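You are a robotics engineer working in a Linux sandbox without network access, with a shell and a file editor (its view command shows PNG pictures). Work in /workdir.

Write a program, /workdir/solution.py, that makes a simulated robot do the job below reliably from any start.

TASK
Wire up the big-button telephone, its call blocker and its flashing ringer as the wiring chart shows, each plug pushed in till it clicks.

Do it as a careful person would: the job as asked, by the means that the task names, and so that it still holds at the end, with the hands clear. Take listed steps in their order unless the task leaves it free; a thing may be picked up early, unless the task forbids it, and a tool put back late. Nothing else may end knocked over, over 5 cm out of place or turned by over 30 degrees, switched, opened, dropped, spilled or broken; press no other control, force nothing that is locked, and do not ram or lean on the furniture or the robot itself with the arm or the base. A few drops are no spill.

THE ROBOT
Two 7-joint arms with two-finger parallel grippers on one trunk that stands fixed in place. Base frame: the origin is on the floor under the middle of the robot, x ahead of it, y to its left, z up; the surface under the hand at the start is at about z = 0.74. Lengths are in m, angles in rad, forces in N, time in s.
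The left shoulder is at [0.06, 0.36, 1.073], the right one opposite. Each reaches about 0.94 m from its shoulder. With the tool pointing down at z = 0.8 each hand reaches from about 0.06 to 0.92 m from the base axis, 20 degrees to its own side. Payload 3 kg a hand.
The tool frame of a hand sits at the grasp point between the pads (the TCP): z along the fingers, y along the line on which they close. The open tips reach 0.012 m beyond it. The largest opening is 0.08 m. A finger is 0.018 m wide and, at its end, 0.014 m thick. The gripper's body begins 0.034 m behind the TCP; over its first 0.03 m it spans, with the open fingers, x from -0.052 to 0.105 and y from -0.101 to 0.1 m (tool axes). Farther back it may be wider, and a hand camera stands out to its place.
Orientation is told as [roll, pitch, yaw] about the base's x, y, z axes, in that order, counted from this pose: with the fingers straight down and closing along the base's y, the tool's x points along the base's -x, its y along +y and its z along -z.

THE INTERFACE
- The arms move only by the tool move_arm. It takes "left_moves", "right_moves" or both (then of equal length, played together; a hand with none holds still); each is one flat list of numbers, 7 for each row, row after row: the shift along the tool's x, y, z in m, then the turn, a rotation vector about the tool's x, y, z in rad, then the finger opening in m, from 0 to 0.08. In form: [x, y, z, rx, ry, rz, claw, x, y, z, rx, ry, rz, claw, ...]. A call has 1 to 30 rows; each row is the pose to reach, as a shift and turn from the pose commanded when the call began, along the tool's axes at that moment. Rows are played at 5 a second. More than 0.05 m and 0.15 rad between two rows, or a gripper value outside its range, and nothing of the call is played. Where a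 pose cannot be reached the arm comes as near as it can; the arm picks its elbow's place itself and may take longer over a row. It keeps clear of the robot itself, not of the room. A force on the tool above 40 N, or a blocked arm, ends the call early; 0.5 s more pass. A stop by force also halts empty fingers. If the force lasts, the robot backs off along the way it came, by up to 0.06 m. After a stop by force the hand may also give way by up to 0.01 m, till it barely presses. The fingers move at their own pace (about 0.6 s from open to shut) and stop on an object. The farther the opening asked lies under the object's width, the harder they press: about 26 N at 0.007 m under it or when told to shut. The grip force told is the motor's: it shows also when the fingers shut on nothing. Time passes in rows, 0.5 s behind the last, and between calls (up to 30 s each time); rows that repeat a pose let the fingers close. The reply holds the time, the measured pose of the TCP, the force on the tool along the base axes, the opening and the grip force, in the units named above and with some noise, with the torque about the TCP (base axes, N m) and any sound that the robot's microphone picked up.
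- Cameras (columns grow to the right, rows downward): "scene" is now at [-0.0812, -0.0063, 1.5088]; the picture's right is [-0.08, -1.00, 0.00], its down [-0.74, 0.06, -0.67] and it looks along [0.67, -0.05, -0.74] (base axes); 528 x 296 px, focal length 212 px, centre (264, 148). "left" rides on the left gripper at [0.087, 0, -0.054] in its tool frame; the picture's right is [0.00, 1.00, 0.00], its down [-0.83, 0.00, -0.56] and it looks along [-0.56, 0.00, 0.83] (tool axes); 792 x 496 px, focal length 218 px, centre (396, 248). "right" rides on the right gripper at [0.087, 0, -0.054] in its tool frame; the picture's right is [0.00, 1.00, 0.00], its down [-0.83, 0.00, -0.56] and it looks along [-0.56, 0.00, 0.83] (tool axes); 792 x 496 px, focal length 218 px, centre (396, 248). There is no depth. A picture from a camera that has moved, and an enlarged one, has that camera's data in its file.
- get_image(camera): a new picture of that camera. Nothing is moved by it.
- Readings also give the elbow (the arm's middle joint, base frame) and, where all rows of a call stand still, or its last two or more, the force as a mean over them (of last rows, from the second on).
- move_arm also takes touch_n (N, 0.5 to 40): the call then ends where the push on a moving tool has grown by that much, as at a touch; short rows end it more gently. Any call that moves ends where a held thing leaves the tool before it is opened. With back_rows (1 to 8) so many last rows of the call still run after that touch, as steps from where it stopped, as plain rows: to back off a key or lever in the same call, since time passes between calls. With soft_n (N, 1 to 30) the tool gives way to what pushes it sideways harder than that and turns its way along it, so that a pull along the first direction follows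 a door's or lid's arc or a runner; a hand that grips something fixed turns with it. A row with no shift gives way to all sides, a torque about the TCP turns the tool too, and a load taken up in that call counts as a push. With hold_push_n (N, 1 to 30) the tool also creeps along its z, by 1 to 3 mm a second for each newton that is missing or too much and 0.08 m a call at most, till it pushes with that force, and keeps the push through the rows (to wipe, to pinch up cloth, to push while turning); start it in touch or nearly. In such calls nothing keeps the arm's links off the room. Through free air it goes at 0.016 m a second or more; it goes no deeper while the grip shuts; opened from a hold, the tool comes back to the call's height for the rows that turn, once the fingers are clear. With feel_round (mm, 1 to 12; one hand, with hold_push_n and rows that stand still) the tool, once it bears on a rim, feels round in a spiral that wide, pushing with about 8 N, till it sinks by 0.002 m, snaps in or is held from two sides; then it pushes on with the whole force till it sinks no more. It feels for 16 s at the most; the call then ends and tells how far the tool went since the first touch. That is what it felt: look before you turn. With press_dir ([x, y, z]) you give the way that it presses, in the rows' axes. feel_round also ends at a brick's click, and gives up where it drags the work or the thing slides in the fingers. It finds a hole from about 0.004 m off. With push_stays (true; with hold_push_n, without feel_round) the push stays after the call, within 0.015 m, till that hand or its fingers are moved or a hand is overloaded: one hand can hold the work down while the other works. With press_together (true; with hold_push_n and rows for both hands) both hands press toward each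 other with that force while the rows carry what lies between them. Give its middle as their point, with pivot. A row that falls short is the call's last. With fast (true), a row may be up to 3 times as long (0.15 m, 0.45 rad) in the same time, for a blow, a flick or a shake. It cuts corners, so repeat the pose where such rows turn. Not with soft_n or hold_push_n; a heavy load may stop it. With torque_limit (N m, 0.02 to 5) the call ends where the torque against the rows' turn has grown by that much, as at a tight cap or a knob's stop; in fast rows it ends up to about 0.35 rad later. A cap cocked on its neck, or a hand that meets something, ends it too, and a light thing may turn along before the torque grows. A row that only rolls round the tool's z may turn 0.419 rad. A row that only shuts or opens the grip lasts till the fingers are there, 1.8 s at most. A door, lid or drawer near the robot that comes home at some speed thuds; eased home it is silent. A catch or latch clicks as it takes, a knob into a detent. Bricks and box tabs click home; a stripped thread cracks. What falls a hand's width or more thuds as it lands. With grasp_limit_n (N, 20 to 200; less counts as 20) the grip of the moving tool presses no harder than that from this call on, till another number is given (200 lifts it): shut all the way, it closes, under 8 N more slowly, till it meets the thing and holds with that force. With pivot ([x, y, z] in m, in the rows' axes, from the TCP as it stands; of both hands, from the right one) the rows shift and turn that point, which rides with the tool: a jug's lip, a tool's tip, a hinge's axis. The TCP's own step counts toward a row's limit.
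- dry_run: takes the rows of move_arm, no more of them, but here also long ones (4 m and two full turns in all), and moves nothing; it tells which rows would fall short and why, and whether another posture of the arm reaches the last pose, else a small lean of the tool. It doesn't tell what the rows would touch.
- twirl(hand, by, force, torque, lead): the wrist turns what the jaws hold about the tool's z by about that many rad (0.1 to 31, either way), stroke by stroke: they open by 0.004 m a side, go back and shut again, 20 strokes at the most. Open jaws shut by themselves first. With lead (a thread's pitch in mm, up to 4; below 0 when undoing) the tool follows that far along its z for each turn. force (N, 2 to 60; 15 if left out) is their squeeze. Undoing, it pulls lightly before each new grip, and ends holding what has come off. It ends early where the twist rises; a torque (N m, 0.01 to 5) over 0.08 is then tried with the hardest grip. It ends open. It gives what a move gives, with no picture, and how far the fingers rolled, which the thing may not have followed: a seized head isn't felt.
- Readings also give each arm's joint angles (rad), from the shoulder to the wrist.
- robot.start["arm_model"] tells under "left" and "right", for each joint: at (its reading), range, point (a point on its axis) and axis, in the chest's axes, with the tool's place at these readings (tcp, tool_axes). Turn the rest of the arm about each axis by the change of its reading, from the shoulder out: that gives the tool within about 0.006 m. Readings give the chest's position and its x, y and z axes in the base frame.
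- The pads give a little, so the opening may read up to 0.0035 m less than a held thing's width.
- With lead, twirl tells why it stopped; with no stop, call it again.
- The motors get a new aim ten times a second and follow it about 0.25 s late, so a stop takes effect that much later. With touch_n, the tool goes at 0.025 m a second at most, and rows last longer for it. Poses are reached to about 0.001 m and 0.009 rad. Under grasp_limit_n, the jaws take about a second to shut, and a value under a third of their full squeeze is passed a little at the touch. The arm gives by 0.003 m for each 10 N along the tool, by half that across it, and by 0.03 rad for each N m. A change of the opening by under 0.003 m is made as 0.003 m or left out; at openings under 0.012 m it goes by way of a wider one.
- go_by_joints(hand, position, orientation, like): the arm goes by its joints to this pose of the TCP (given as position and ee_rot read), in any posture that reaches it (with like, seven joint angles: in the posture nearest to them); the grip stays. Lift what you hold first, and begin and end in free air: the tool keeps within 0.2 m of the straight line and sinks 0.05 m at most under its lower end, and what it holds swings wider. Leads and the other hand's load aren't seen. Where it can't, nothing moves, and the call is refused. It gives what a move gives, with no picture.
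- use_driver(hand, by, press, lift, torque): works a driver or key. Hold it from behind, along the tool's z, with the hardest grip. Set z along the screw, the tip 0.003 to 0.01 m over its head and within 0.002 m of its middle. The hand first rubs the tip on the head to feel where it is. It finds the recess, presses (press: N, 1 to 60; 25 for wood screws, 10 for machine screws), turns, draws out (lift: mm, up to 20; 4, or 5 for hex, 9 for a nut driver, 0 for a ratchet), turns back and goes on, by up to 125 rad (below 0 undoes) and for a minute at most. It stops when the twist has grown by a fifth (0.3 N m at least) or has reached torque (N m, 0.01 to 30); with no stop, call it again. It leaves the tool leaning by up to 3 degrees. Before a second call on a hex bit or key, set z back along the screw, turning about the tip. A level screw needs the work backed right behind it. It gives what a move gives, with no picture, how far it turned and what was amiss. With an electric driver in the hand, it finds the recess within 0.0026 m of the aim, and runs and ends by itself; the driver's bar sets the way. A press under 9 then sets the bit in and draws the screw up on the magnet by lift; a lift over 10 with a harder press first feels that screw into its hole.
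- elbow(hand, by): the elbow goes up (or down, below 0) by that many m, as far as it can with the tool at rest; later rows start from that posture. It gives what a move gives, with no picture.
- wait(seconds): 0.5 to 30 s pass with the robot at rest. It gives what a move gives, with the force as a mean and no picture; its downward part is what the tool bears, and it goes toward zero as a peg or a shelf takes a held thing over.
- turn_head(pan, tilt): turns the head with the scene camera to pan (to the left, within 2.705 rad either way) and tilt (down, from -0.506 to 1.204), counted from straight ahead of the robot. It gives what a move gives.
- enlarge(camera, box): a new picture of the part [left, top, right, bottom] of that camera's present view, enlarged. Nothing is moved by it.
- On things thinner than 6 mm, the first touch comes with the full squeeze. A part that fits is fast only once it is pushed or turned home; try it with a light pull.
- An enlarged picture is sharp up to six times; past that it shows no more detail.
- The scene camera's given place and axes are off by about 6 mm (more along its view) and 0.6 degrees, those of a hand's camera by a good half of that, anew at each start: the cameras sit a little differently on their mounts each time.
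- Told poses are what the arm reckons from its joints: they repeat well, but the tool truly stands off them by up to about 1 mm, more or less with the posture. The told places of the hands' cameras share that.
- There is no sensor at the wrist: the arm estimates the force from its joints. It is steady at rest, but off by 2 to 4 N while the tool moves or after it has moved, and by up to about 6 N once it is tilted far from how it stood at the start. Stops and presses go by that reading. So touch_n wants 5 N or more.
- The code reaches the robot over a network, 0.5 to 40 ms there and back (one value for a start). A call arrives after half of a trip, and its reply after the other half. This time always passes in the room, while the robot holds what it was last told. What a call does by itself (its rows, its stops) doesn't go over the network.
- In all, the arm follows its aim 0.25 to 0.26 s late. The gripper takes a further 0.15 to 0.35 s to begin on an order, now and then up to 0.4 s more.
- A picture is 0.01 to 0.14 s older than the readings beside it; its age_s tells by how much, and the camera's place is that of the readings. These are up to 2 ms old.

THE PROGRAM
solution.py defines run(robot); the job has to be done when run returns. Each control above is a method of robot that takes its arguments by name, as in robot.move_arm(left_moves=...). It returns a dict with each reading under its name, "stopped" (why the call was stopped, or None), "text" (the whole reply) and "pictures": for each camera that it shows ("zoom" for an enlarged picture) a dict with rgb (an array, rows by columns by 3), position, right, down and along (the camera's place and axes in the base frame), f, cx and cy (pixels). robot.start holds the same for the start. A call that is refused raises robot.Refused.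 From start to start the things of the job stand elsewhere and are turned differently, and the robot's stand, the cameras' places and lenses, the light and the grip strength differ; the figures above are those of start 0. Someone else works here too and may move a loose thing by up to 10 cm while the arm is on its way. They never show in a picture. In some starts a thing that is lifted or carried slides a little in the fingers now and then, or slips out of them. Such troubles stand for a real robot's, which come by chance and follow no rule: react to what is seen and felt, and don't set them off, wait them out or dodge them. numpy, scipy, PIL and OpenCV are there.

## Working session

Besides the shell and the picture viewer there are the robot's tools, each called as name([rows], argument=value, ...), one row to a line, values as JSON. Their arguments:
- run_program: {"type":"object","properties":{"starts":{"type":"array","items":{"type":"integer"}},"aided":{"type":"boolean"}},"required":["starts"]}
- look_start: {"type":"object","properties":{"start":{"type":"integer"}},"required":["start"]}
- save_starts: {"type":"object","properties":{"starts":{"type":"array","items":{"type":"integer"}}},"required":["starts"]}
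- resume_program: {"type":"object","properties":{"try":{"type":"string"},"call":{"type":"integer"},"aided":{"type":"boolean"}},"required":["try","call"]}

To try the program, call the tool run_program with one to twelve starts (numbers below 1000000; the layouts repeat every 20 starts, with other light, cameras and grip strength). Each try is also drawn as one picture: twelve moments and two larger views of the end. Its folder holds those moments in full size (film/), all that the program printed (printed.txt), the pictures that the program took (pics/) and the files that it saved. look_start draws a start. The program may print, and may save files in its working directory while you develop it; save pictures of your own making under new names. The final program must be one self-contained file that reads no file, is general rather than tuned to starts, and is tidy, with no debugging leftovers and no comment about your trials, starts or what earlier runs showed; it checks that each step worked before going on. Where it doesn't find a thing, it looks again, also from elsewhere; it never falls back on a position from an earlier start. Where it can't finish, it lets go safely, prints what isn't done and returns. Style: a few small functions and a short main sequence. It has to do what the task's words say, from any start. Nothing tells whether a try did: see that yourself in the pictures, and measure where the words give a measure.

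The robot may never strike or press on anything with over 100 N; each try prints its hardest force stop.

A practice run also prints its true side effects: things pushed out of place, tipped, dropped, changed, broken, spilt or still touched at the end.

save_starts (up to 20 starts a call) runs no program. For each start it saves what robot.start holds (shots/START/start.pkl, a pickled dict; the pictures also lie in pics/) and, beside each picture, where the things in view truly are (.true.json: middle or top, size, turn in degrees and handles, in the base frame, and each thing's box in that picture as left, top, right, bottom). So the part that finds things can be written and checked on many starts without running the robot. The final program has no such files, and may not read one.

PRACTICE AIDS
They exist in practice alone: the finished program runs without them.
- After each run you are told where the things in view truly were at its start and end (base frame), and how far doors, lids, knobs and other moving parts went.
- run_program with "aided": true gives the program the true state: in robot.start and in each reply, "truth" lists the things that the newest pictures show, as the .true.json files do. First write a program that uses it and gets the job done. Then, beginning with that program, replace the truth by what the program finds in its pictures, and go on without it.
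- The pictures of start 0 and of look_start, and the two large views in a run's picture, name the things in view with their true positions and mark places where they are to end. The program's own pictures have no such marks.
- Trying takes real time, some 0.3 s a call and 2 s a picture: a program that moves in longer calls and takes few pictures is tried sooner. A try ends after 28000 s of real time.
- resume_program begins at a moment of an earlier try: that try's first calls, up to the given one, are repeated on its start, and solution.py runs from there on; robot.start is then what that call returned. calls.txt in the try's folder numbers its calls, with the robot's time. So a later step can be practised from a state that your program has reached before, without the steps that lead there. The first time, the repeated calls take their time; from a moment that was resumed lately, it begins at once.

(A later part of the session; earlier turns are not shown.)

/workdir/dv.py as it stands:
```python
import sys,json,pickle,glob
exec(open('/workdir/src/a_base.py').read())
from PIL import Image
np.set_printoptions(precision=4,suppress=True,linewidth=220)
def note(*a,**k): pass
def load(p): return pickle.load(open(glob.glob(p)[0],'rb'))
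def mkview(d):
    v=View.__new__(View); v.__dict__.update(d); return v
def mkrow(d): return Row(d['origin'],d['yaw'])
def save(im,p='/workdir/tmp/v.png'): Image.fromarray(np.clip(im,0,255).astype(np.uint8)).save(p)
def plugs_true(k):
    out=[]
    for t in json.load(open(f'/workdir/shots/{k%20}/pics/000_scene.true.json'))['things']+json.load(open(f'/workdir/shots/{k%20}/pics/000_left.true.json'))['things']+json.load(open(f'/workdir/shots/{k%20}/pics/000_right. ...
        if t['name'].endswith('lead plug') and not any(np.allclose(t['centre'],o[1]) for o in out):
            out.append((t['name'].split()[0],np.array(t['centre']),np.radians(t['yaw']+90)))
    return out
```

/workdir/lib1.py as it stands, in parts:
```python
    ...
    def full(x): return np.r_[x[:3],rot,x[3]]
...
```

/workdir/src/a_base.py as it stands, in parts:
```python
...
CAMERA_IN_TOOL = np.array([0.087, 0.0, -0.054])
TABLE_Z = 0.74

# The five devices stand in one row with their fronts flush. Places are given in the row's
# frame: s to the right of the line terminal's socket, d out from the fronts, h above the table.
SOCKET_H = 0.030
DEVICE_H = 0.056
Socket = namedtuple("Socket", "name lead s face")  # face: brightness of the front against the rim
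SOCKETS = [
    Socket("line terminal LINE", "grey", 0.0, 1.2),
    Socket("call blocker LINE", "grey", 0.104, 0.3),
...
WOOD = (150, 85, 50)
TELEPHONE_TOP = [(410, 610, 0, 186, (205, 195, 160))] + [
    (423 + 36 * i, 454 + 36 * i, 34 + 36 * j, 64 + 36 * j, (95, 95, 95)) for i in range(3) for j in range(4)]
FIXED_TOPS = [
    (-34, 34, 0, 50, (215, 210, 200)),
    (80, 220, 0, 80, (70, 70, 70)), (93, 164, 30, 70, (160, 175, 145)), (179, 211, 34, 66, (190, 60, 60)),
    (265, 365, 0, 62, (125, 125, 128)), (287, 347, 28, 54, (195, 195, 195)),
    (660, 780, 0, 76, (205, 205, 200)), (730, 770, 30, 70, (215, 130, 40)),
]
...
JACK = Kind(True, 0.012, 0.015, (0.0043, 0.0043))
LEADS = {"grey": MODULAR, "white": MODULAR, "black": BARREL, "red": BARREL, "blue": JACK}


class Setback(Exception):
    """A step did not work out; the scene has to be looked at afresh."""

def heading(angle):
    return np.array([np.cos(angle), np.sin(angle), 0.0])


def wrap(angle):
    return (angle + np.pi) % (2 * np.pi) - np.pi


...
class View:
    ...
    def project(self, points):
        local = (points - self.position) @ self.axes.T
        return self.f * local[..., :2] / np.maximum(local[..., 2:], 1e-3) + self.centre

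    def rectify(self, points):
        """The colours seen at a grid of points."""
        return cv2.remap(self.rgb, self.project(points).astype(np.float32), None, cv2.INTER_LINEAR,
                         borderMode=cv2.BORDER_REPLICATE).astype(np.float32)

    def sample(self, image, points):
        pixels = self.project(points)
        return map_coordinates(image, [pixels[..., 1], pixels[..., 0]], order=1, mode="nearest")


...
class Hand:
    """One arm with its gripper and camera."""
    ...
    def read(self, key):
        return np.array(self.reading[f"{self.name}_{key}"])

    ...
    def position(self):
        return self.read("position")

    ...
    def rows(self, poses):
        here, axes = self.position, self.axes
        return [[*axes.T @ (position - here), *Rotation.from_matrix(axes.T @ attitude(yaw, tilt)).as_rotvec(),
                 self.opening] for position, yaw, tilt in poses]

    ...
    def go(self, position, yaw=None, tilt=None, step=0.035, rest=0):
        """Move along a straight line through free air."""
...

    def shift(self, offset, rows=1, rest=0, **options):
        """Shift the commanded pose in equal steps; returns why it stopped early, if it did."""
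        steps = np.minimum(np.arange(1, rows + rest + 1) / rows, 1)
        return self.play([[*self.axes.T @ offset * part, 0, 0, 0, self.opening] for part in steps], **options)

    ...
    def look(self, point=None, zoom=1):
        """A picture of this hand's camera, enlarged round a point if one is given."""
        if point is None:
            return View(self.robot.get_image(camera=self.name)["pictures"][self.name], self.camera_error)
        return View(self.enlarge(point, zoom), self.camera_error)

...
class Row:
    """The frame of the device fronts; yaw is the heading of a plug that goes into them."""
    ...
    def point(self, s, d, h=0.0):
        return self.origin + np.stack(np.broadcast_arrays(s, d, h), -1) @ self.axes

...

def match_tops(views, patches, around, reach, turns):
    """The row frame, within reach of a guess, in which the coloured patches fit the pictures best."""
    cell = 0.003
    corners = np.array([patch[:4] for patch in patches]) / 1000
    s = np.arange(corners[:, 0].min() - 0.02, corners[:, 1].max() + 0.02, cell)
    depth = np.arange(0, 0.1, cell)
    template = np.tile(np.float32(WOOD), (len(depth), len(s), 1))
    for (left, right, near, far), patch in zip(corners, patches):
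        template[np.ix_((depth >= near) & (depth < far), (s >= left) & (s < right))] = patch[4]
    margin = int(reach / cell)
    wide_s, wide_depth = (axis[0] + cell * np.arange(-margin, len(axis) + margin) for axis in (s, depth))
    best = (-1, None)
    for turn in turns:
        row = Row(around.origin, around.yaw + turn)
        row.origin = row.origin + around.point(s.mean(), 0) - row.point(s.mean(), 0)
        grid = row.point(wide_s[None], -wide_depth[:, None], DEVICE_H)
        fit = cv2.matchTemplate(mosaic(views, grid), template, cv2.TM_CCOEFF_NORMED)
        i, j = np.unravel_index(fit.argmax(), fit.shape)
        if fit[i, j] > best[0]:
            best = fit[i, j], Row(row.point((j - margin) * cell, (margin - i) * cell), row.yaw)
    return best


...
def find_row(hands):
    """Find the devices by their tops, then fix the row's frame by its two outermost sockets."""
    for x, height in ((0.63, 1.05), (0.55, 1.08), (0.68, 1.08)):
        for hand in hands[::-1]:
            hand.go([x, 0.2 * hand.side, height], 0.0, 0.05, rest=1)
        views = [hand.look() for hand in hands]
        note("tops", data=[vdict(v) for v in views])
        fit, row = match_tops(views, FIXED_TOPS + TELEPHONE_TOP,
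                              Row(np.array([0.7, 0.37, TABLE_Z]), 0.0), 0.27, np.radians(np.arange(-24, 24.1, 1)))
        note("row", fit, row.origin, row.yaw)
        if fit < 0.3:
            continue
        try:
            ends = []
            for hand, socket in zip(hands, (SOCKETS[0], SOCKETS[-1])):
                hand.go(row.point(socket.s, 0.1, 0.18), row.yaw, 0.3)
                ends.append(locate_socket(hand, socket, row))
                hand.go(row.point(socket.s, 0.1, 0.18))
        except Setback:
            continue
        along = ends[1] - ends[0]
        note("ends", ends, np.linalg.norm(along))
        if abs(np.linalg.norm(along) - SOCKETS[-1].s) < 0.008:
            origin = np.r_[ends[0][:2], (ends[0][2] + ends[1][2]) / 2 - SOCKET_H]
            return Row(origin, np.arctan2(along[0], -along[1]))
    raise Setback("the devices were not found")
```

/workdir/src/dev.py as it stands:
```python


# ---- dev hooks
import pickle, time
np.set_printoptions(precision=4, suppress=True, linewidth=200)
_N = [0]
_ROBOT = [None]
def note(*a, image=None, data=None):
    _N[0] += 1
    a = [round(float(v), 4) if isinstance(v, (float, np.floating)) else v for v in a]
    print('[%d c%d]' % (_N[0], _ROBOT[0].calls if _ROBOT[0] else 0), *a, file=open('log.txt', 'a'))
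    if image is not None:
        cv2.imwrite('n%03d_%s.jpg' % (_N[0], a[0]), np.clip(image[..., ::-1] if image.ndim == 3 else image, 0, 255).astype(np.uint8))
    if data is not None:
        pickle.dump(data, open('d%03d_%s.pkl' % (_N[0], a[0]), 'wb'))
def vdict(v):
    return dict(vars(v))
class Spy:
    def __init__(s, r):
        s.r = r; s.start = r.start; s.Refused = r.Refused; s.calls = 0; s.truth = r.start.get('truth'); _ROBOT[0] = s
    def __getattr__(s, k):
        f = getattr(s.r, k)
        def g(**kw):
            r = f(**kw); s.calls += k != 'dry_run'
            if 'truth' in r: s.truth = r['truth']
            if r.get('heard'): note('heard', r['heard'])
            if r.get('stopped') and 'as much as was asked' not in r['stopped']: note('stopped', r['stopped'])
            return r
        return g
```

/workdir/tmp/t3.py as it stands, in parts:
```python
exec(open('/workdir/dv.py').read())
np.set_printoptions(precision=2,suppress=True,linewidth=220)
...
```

```bash
cd /workdir && cat > src/b_map.py <<'E'


def find_telephone(hand, row, last):
    """The telephone is loose and stands askew: its own frame, from its top."""
    for s, d in ((0.51, 0.06), (0.46, 0.10), (0.56, 0.10)):
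        hand.travel(last.point(s, d, 0.24), row.yaw, 0.0, rest=1)
        fit, frame = match_tops([hand.look()], TELEPHONE_TOP, row, 0.11, np.radians(np.arange(-30, 30.1, 0.75)))
        note("phone", fit, row.place(frame.point(0.51, 0)), frame.yaw - row.yaw)
        if fit > 0.5:
            return frame
    raise Setback("the telephone was not found")


# ---------------------------------------------------------------- the leads on the table

Plug = namedtuple("Plug", "lead centre yaw fit clutter")  # centre of the body, heading of the tip


def tones(rgb):
    """Brightness, red against blue, and both against green, on a logarithmic scale."""
    return np.log(rgb + 8) @ np.float32([[0, 1, 1], [1, 0, -2], [0, -1, 1]])


def shares(tone):
    """How likely a tone, counted from that of the wood, is each lead's colour."""
    known = np.float32(list(LEAD_TONES.values()) + WOOD_TONES)
    misfit = (((tone[..., None, :] - known) / np.float32([0.2, 0.2, 0.15])) ** 2).sum(-1)
    likely = np.exp((misfit.min(-1, keepdims=True) - misfit) / 2)
    return dict(zip(LEAD_TONES, np.moveaxis(likely / likely.sum(-1, keepdims=True), -1, 0)))


def plug_template(kind):
    """Weights, in millimetre cells round a plug, for its own colour and for anything but wood."""
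    along, across = np.meshgrid(np.arange(-44, 45), abs(np.arange(-14, 15)))
    side, tip, pin = 500 * kind.width, 13 + 1000 * kind.tip, 500 * kind.mouth[0] - 0.5

    def zone(start, end, inner, outer):
        inside = (along >= start) & (along <= end) & (across >= inner) & (across <= outer)
        return np.float32(inside / inside.sum())

    beyond = zone(tip + 2, tip + 14, 0, 3)
    own = (zone(-13, 13, 0, side - 0.5) - 0.6 * zone(-13, 13, side + 1, side + 4) - 0.3 * zone(-22, -14, 5, side + 1)
           - 0.1 * zone(14, 20, pin + 1, side + 1) + 0.3 * zone(-44, -14, 0, 2) - 0.3 * beyond)
    return own, 0.2 * zone(14, tip - 1, 0, pin - 1) - 0.1 * beyond


class Map:
    """The table in front of the devices as seen from above, in millimetre cells."""

    def __init__(self, views, row, phone):
        self.row, self.views = row, views
        points = row.point(np.arange(*TABLE_S, 0.001)[None], np.arange(0, TABLE_D, 0.001)[:, None], PLUG_H)
        s, d, _ = np.moveaxis(phone.place(points), -1, 0)
        bare = (d > 0.003) | (abs(s - 0.51) > 0.105)
        tone = np.zeros(points.shape, np.float32)
        nearest = np.full(bare.shape, np.inf)
        self.woods = []
        for view in views:
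            seen = bare & view.shows(points)
            distance = np.linalg.norm((points - view.position)[..., :2], axis=-1)
            picture = tones(view.rectify(points))
            self.woods.append(np.median(picture[seen & (distance < 0.22)], axis=0))
            better = seen & (distance < nearest)
            tone[better], nearest[better] = picture[better] - self.woods[-1], distance[better]
        self.colours = shares(tone)
        chroma = cv2.GaussianBlur(tone, (0, 0), 0.8)[..., 1:]
        ground = np.dstack([cv2.medianBlur(np.clip(128 + 60 * layer, 0, 255).astype(np.uint8), 45) / 60 - 128 / 60
                            for layer in np.moveaxis(chroma, -1, 0)])
        off = np.maximum(ground[..., 0] - chroma[..., 0], chroma[..., 1] - ground[..., 1])
        self.things = np.clip((off - 0.2) / 0.2, 0, 1).astype(np.float32)
        self.tone = tone

    def patch(self, layer, centre, yaw, along, across):
        """A layer on a grid (mm) laid out from a centre along a heading."""
        points = centre + (along[None, :, None] * heading(yaw) + across[:, None, None] * heading(yaw + np.pi / 2)) / 1000
        cells = (self.row.place(points)[..., :2] - [TABLE_S[0], 0]) * 1000
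        return cv2.remap(layer, cells.astype(np.float32), None, cv2.INTER_LINEAR)

    def plugs(self, lead):
        """The plugs of a lead that lie on the table, the clearest first."""
        blobs = cv2.GaussianBlur(self.colours[lead], (0, 0), 4)
        found = []
        for _ in range(8):
            _, peak, _, (j, i) = cv2.minMaxLoc(blobs)
            if peak < 0.5:
                break
            cv2.circle(blobs, (j, i), 18, 0, -1)
            found.append(self.fit_plug(lead, self.row.point(TABLE_S[0] + j / 1000, i / 1000, PLUG_H)))
        plugs = []
        for plug in sorted(found, key=lambda plug: -plug.fit):
            if plug.fit > 0.75 and all(np.linalg.norm(plug.centre - other.centre) > 0.02 for other in plugs):
                plugs.append(plug)
        return plugs

    def fit_plug(self, lead, near):
        layers = list(zip((self.colours[lead], self.things), plug_template(LEADS[lead])))

        def place(yaw):
            fit = sum(cv2.matchTemplate(self.patch(layer, near, yaw, np.arange(-58, 59), np.arange(-19, 20)),
                                        weights, cv2.TM_CCORR) for layer, weights in layers)
            _, best, _, (j, i) = cv2.minMaxLoc(fit)
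            return best, yaw, near + ((j - 14) * heading(yaw) + (i - 5) * heading(yaw + np.pi / 2)) / 1000

        rough = max(map(place, np.radians(np.arange(0, 360, 6))))[1]
        fit, yaw, centre = max(map(place, rough + np.radians(np.arange(-5, 6))))
        side = 500 * LEADS[lead].width
        under_fingers = np.r_[-np.arange(side + 2, side + 19), np.arange(side + 2, side + 19)]
        clutter = self.patch(self.things, centre, yaw, np.arange(-13, 8), under_fingers).sum()
        return Plug(lead, centre, self.row.yaw + wrap(yaw - self.row.yaw), fit, clutter)
E
python3 - <<'E'
s=open('/workdir/src/a_base.py').read()
s=s.replace('''TABLE_Z = 0.74
''','''TABLE_Z = 0.74
TRAVEL_Z = TABLE_Z + 0.125
''')
s=s.replace('''DEVICE_H = 0.056
''','''DEVICE_H = 0.056
PLUG_H = 0.006
TABLE_S, TABLE_D = (-0.185, 1.05), 0.248
''')
s=s.replace('''"blue": JACK}
''','''"blue": JACK}
LEAD_TONES = {"grey": (0.49, -1.03, 0), "white": (0.9, -0.94, 0), "black": (-0.42, -0.91, 0),
              "red": (-0.32, 0.05, 0.83), "blue": (0.05, -1.84, 0.16)}
WOOD_TONES = [(0, 0, 0), (-0.6, 0, 0), (-0.3, -0.25, 0), (0.25, -0.3, 0), (0.5, -0.5, 0)]  # plain, shaded, shining
''')
s=s.replace('''    def sample(self, image, points):''','''    def shows(self, points):
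        """Which points lie in the picture, short of the hand's own fingers."""
        column, line = np.moveaxis(self.project(points), -1, 0)
        return (line > 0) & (line < self.centre[1] + 0.25 * self.f) & (column > 0) & (column < self.rgb.shape[1] - 1)

    def sample(self, image, points):''')
s=s.replace('''    def shift(self, offset''','''    def travel(self, position, yaw, tilt, rest=0):
        """Go over the top of everything on the table."""
        if self.position[2] < TRAVEL_Z - 0.005:
            self.go(np.r_[self.position[:2], TRAVEL_Z])
        if position[2] < TRAVEL_Z:
            self.go(np.r_[position[:2], TRAVEL_Z], yaw, tilt)
        self.go(position, yaw, tilt, rest=rest)

    def shift(self, offset''')
open('/workdir/src/a_base.py','w').write(s)
d=open('/workdir/dv.py').read().replace("exec(open('/workdir/src/a_base.py').read())","for _f in sorted(glob.glob('/workdir/src/[a-c]_*.py')): exec(open(_f).read())")
open('/workdir/dv.py','w').write(d)
E
cat >> src/dev.py <<'E'
def draw_map(m, plugs=()):
    pal = {'grey': (140, 140, 140), 'white': (255, 255, 255), 'black': (0, 160, 0), 'red': (255, 40, 40), 'blue': (60, 90, 255)}
    g = m.tone[..., 0]; rb = m.tone[..., 1] + 1.0; q = m.tone[..., 2]
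    im = np.dstack([np.exp(4.5 + g + (q + rb) / 2), np.exp(4.5 + g), np.exp(4.5 + g + (q - rb) / 2)]).astype(np.float32) - 8
    im = np.ascontiguousarray(np.clip(im, 0, 255).astype(np.uint8))
    for p in plugs:
        def px(x): return tuple(((m.row.place(x)[:2] - [TABLE_S[0], 0]) * 1000).round().astype(int).tolist())
        cv2.line(im, px(p.centre), px(p.centre + 0.035 * heading(p.yaw)), (0, 255, 0), 1)
        x, y = px(p.centre); cv2.circle(im, (x, y), 2, (0, 255, 0), -1)
        cv2.putText(im, '%s %.2f %d' % (p.lead[:3], p.fit, p.clutter), (x - 30, y + 24), 0, 0.38, (255, 255, 0), 1)
    cl = sum(m.colours[c][..., None] * np.float32(pal[c]) for c in pal) + (m.things * (1 - sum(m.colours.values())))[..., None] * np.float32([200, 0, 200])
    return im, cl
E
cat > tmp/t4.py <<'E'
exec(open('/workdir/dv.py').read()); _n=note; exec(open('/workdir/src/dev.py').read()); note=_n
ims=[]
for k in (0,1,3,4,5,7,8,9):
    vs,r,_=load(f'runs/012_start{k}/d*survey.pkl'); vs=[mkview(v) for v in vs][1::2]; row=mkrow(r)
    tv=[mkview(v) for v in load(f'runs/012_start{k}/d*tops.pkl')]
    fit,ph=match_tops(tv[1:],TELEPHONE_TOP,row,0.11,np.radians(np.arange(-30,30.1,.75)))
    t=time.time(); m=Map(vs,row,ph); t1=time.time()-t
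    P=[p for c in LEADS for p in m.plugs(c)]
    print(k,'phone %.2f'%fit,row.place(ph.point(.51,0))[:2],'%.1f'%np.degrees(ph.yaw-row.yaw),'t %.1f %.1f'%(t1,time.time()-t))
    o=[]
    for c,p,a in plugs_true(k):
        body=p-heading(a)*(LEADS[c].tip-.01)/2
        q=[x for x in P if x.lead==c and np.linalg.norm((x.centre-body)[:2])<.02]
        if not q: o.append(f'{c} MISS d={row.place(p)[1]:.3f}'); continue
        e=q[0].centre-body; o.append('%s %.0f,%.0f,%.0f'%(c[:3],1000*e@heading(a),1000*e@heading(a+np.pi/2),np.degrees(wrap(q[0].yaw-a))))
    print('  ',len(P),' | '.join(o))
    if k in (1,3,8,9): ims.append(np.hstack([x[:,100:1050] for x in draw_map(m,P)]))
save(np.vstack(ims))
E
python3 tmp/t4.py
```

```text
0 phone 0.61 [0.51 0.  ] 0.0 t 0.7 4.8
   9 grey MISS d=0.033 | gre 2,1,0 | whi -2,-1,1 | whi 1,-0,-1 | blu -1,-0,0 | blu -0,0,0 | bla -1,1,1 | bla -1,0,1 | red -0,-1,0 | red -0,-1,-1
1 phone 0.59 [0.5038 0.0026] -3.7 t 0.6 4.6
   9 gre -1,-0,0 | gre 1,1,0 | whi 0,-0,0 | whi -2,1,1 | blu 2,-1,-0 | blu -1,1,0 | black MISS d=0.034 | bla -2,0,-0 | red -1,0,0 | red -1,1,2
3 phone 0.52 [ 0.5212 -0.0984] -8.2 t 0.6 4.5
   8 gre -1,-0,1 | gre 1,1,0 | whi 1,-3,-2 | whi 5,3,6 | blu 1,-0,0 | blue MISS d=0.034 | bla -1,-1,0 | black MISS d=-0.066 | red -1,-1,0 | red 1,0,0
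4 phone 0.52 [ 0.4915 -0.1285] -25.5 t 0.6 4.7
   10 gre 0,-2,-1 | gre 1,3,0 | whi -1,-2,0 | whi 1,-0,-2 | blu 1,-2,0 | blu 0,2,0 | black MISS d=0.284 | bla 1,0,0 | red -1,-2,0 | red -0,1,-0
5 phone 0.52 [ 0.51  -0.003] 0.8 t 0.6 4.8
   9 gre 0,-1,1 | gre 0,1,1 | whi 1,-1,0 | white MISS d=0.054 | blu 0,-1,1 | blu 1,2,1 | bla 0,-1,1 | bla -1,2,0 | red 0,-1,0 | red -2,2,0
7 phone 0.47 [ 0.521  -0.1015] -4.5 t 0.5 3.8
   9 gre -0,-1,-1 | gre 1,0,-1 | white MISS d=0.038 | whi 0,1,0 | blu 1,-1,-1 | blu -1,0,-1 | black MISS d=0.041 | bla -1,0,-1 | red -0,-0,-1 | red -0,1,0
8 phone 0.68 [0.5109 0.012 ] 4.5 t 0.5 3.0
   8 gre 0,-0,0 | gre 1,1,1 | white MISS d=0.041 | whi 1,2,2 | blu 0,-1,-0 | blu -0,0,0 | bla -1,-0,-0 | black MISS d=0.044 | red -2,-1,0 | red -1,1,0
9 phone 0.63 [0.5144 0.0208] 3.7 t 0.6 2.2
   4 grey MISS d=0.053 | grey MISS d=0.031 | white MISS d=0.058 | white MISS d=0.055 | blu -0,-1,-1 | blue MISS d=0.047 | black MISS d=0.288 | bla -7,-5,25 | red -1,-0,0 | red -1,-0,0
```

View /workdir/tmp/v.png

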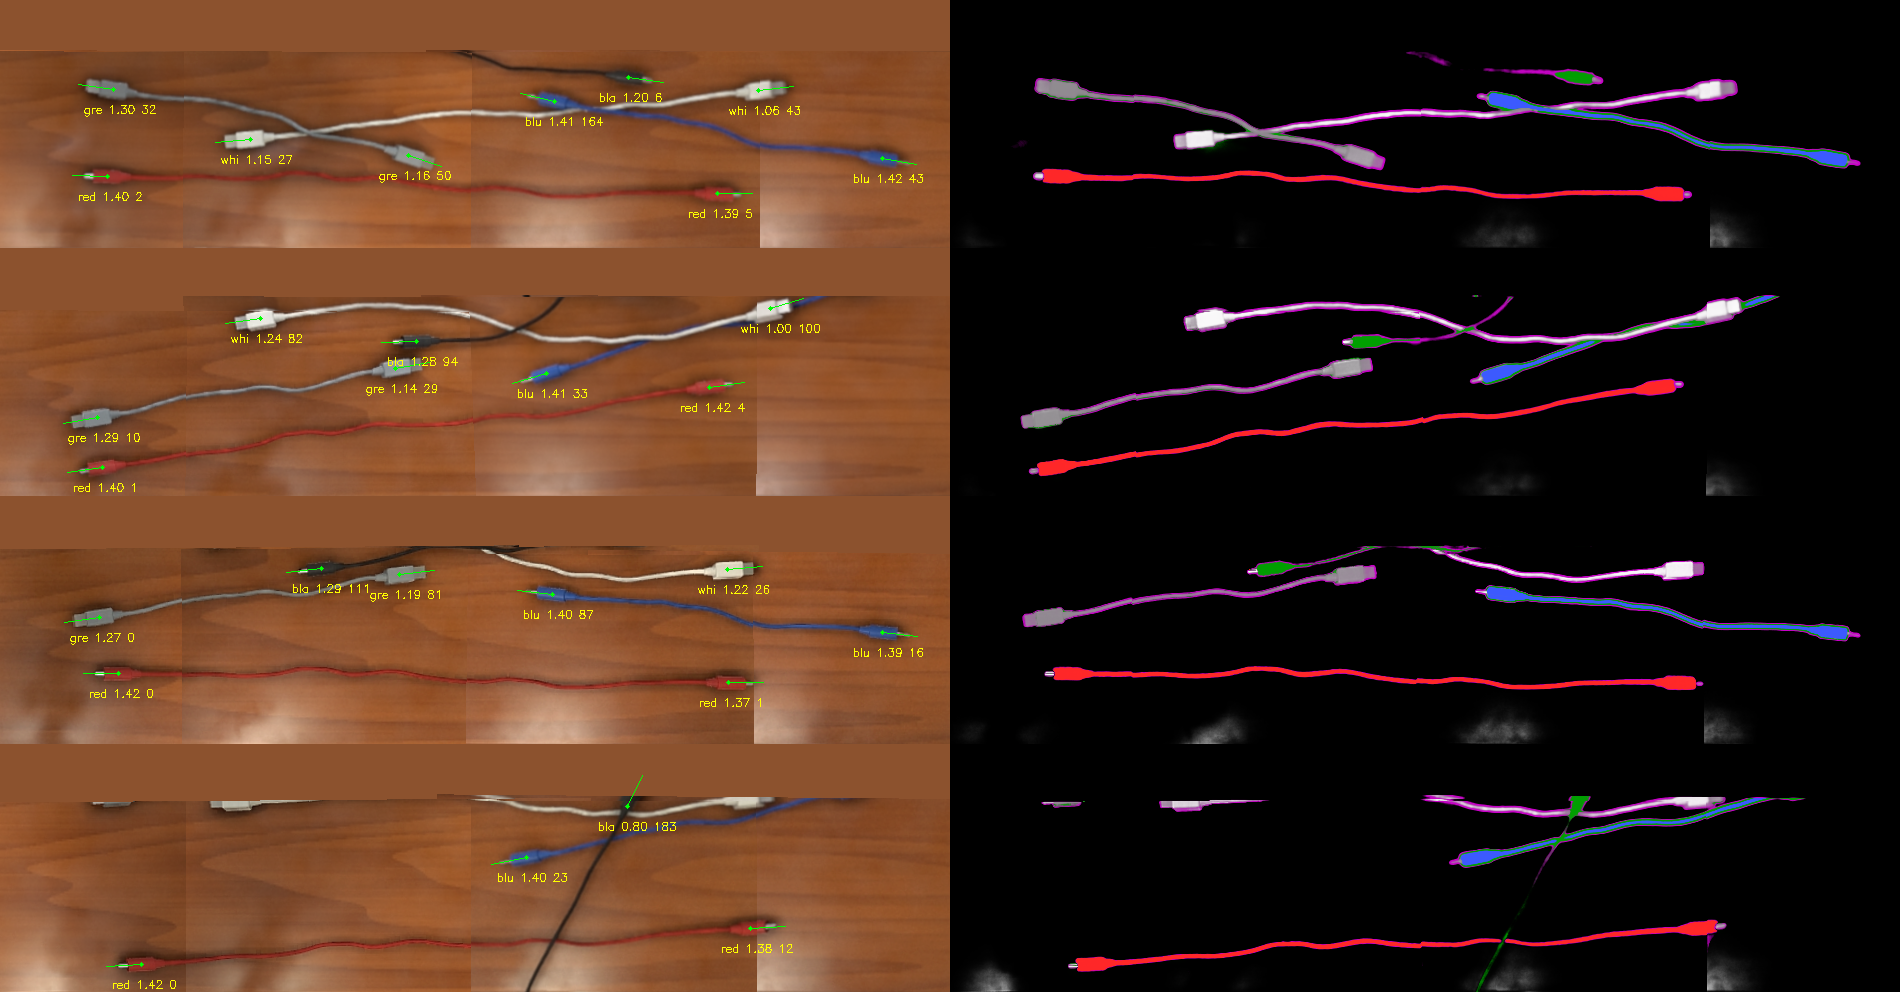

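```bash
cd /workdir && cat > tmp/t5.py <<'E'
exec(open('/workdir/dv.py').read())
ims=[]
for k in (0,5,3,4):
    vs,r,_=load(f'runs/012_start{k}/d*survey.pkl'); row=mkrow(r)
    tv=[mkview(v) for v in load(f'runs/012_start{k}/d*tops.pkl')]
    s=np.arange(.36,.66,.0007); d=np.arange(-.26,.06,.0007)
    im=np.ascontiguousarray(tv[1].rectify(row.point(s[None],d[:,None],.056)))
    if k==0:
        for l,r_,n,f,c in TELEPHONE_TOP:
            cv2.rectangle(im,(int((l-360)/.7),int((260-n)/.7)),(int((r_-360)/.7),int((260-f)/.7)),(0,255,0),1)
    ims.append(im); print(row.place(tv[1].position))
save(np.hstack(ims))
E
python3 tmp/t5.py
```

```text
[0.4729 0.0898 0.3612]
[0.546  0.1226 0.3591]
[0.4854 0.1912 0.3634]
[0.5948 0.2118 0.3669]
```

View /workdir/tmp/v.png

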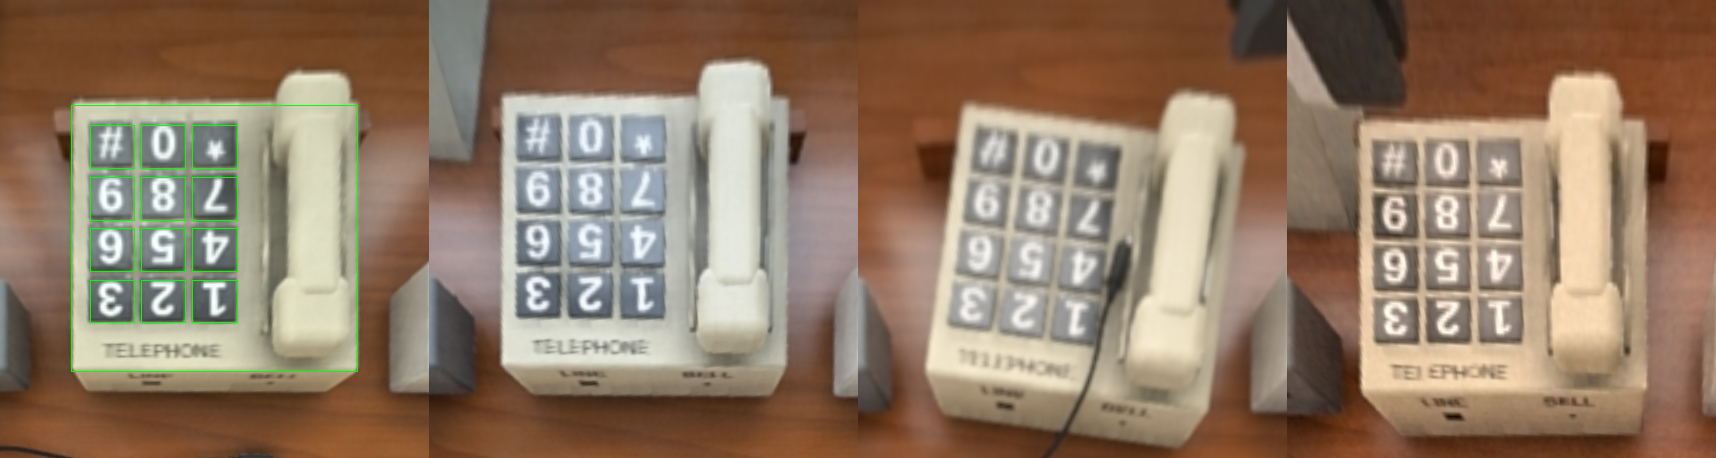

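```bash
cd /workdir && python3 - <<'E'
s=open('/workdir/src/a_base.py').read()
s=s.replace('(95, 95, 95)','(140, 140, 142)').replace("(410, 610, 0, 186, (205, 195, 160))","(410, 610, 0, 188, (200, 192, 165))")
s=s.replace('def match_tops(views, patches, around, reach, turns):','def match_tops(views, patches, deep, around, reach, turns):').replace('depth = np.arange(0, 0.1, cell)','depth = np.arange(0, deep, cell)')
s=s.replace('FIXED_TOPS + TELEPHONE_TOP,\n','FIXED_TOPS + TELEPHONE_TOP, 0.1,\n')
open('/workdir/src/a_base.py','w').write(s)
s=open('/workdir/src/b_map.py').read()
s=s.replace('match_tops([hand.look()], TELEPHONE_TOP, row, 0.11, np.radians(np.arange(-30, 30.1, 0.75)))','match_tops([hand.look()], TELEPHONE_TOP, 0.21, row, 0.11, np.radians(np.arange(-30, 30.1, 1)))')
open('/workdir/src/b_map.py','w').write(s)
E
cat > tmp/t6.py <<'E'
exec(open('/workdir/dv.py').read())
for k in (0,1,3,4,5,7,8,9):
    vs,r,_=load(f'runs/012_start{k}/d*survey.pkl'); row=mkrow(r)
    tv=[mkview(v) for v in load(f'runs/012_start{k}/d*tops.pkl')]
    fit,ph=match_tops(tv[1:],TELEPHONE_TOP,.21,row,0.11,np.radians(np.arange(-30,30.1,1)))
    f2,r2=match_tops(tv,FIXED_TOPS+TELEPHONE_TOP,.1,Row(np.array([0.7, 0.37, TABLE_Z]), 0.0), 0.27, np.radians(np.arange(-24, 24.1, 1)))
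    print(k,'phone %.2f'%fit,row.place(ph.point(.51,0))[:2],'%.1f'%np.degrees(ph.yaw-row.yaw),'abs %.1f'%(np.degrees(ph.yaw)-90), '| row %.2f'%f2,row.place(r2.origin),row.place(r2.point(.748,0)))
E
python3 tmp/t6.py
```

```text
0 phone 0.62 [0.51 0.  ] 0.0 abs -91.9 | row 0.73 [-0.0015 -0.0036 -0.0002] [ 0.7465 -0.0019 -0.0002]
1 phone 0.66 [ 0.504  -0.0004] -4.0 abs -96.9 | row 0.79 [-0.0007 -0.0041 -0.0001] [ 0.7473 -0.0032 -0.0001]
3 phone 0.57 [0.5049 0.0144] -8.0 abs -104.3 | row 0.71 [-0.0004 -0.0031 -0.0005] [ 0.7476 -0.0069 -0.0005]
4 phone 0.59 [0.51  0.012] 0.0 abs -86.6 | row 0.74 [-0.0003 -0.0092 -0.0005] [ 0.7477 -0.0044 -0.0005]
5 phone 0.61 [ 0.51  -0.006] 0.0 abs -96.1 | row 0.74 [ 0.0008 -0.0042 -0.0009] [ 0.7488 -0.0055 -0.0009]
7 phone 0.54 [0.5122 0.0092] -5.0 abs -92.0 | row 0.63 [ 0.0004 -0.0039 -0.0003] [ 0.7484 -0.0045 -0.0003]
8 phone 0.57 [0.5139 0.0086] 6.0 abs -89.3 | row 0.68 [ 0.0005  0.0011 -0.0004] [ 0.7485 -0.0032 -0.0004]
9 phone 0.63 [0.5137 0.0209] 2.0 abs -83.0 | row 0.72 [-0.0005 -0.0024 -0.0009] [ 0.7475 -0.0021 -0.0009]
```

```bash
cd /workdir && cat src/a_base.py src/b_map.py src/dev.py > solution.py; cat >> solution.py <<'E'
def run(robot):
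    robot=Spy(robot)
    hands=[Hand(robot,'left'),Hand(robot,'right')]
    note([ (j['range']) for j in robot.start['arm_model']['left']['joints']] if isinstance(robot.start['arm_model']['left'],dict) and 'joints' in robot.start['arm_model']['left'] else robot.start['arm_model']['left'])
    l,r=hands
    r.go([0.5,-0.55,0.92],0,-0.25)
    l.go([0.5,0.3,0.92],0,-0.25)
    for poses in ([([.6,.1,.755],1.57,.3),([.6,.1,.78],0,.3)],[([.6,.1,.755],2.8,.3),([.6,.1,.78],0,.3)],[([.7,-.4,.755],1.57,.3),([.6,.1,.78],0,.3)]):
        t=time.time()
        rep=robot.dry_run(left_moves=np.ravel(l.rows([(np.array(p),y,t_) for p,y,t_ in poses])).tolist())
        note(time.time()-t,rep)
E
```

```text
(no output)
```

run_program(starts=[0])

```text
start 0: the program ran to its end; ended at 5 s after 5 calls; force stops 0; side effects: none; picture: runs/013_start0/film.png
truly, at the start (base frame, m): grey telephone lead middle [0.569, 0.105, 0.743]; grey lead plug middle [0.603, 0.254, 0.746], turned -13.0 degrees; grey lead plug middle [0.533, -0.043, 0.746], turned 167.0 degrees; white telephone lead middle [0.474, -0.033, 0.743]; white lead plug middle [0.468, 0.223, 0.746], turned -6.0 degrees; white lead plug middle [0.467, -0.289, 0.746], turned 180.0 degrees; blue telephone lead middle [0.486, -0.252, 0.743]; blue lead plug middle [0.493, -0.083, 0.746], turned -2.0 degrees; blue lead plug middle [0.48, -0.42, 0.746], turned 178.0 degrees; black telephone lead middle [0.569, -0.119, 0.743]; black lead plug middle [0.576, 0.038, 0.746], turned -3.0 degrees; black lead plug middle [0.562, -0.275, 0.746], turned 177.0 degrees; red telephone lead middle [0.462, 0.01, 0.744]; red lead plug middle [0.517, 0.309, 0.746], turned -2.0 degrees; red lead plug middle [0.404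, -0.29, 0.746], turned 169.0 degrees; big-button telephone handset middle [0.714, -0.301, 0.815], turned -92.0 degrees
truly, at the end (base frame, m): grey telephone lead middle [0.569, 0.105, 0.743]; grey lead plug middle [0.603, 0.254, 0.746], turned -13.0 degrees; grey lead plug middle [0.533, -0.043, 0.746], turned 167.0 degrees; white telephone lead middle [0.474, -0.033, 0.743]; white lead plug middle [0.468, 0.223, 0.746], turned -6.0 degrees; white lead plug middle [0.467, -0.289, 0.746], turned 180.0 degrees; blue telephone lead middle [0.486, -0.252, 0.743]; blue lead plug middle [0.493, -0.083, 0.746], turned -2.0 degrees; blue lead plug middle [0.48, -0.42, 0.746], turned 178.0 degrees; black telephone lead middle [0.569, -0.119, 0.743]; black lead plug middle [0.576, 0.038, 0.746], turned -3.0 degrees; black lead plug middle [0.562, -0.275, 0.746], turned 177.0 degrees; red telephone lead middle [0.462, 0.01, 0.744]; red lead plug middle [0.517, 0.309, 0.746], turned -2.0 degrees; red lead plug middle [0.404, -0.29, 0.746], turned 169.0 degrees; big-button telephone handset middle [0.714, -0.301, 0.815], turned -92.0 degrees
```

```bash
cd /workdir && cat runs/013_start0/log.txt | cut -c1-1200
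```

```text
[1 c0] {'at': [0.49498, -0.00995, 0.15202, 2.18027, 0.00175, 0.97128, 0.64577], 'range': [[-2.86234, 2.86234], [-1.72788, 1.72788], [-2.86234, 2.86234], [0.10472, 3.03687], [-2.86234, 2.86234], [-0.57596, 3.12414], [-3.64774, 2.07694]], 'point': [[0.06, 0.36, 0.0], [0.06, 0.36, 0.0], [0.0572, 0.3615, 0.316], [0.1231, 0.3118, 0.3168], [0.4133, 0.0928, 0.1682], [0.4133, 0.0928, 0.1682], [0.4836, 0.0398, 0.0612]], 'axis': [[0.0, 0.0, -1.0], [0.475, 0.88, 0.0], [0.0088, -0.0047, -1.0], [0.6028, 0.7979, 0.0015], [-0.6593, 0.4969, 0.5643], [0.602, 0.7985, 0.0001], [0.0, -0.0001, 1.0]], 'slides': [False, False, False, False, False, False, False], 'tcp': [0.4836, 0.0398, -0.0388], 'tool_axes': [[-1.0, 0.0002, 0.0], [0.0002, 1.0, 0.0001], [0.0, 0.0001, -1.0]]}
[2 c2] 0.0797 {'stopped': None, 'text': 'every row is in reach', 'every row is in reach': '', 'pictures': {}}
[3 c2] 0.3094 {'stopped': None, 'text': 'left hand would fall short: row 1, 2 (row 1: joint 2, 7 at its end (1 is at the shoulder); short by 0.043 m and 0.436 rad; another posture of the arm reaches the last pose)', 'left hand would fall short': 'row 1, 2 (row 1: joint 2, 7 at its end (1 is at the shoulder); short by 0.043 m and 0.436 rad; another posture of the arm reaches the last pose)', 'pictures': {}}
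[4 c2] 0.29 {'stopped': None, 'text': 'left hand would fall short: row 1, 2 (row 1: the arm is stretched; short by 0.25 m and 0.541 rad; another posture of the arm reaches the last pose)', 'left hand would fall short': 'row 1, 2 (row 1: the arm is stretched; short by 0.25 m and 0.541 rad; another posture of the arm reaches the last pose)', 'pictures': {}}
```

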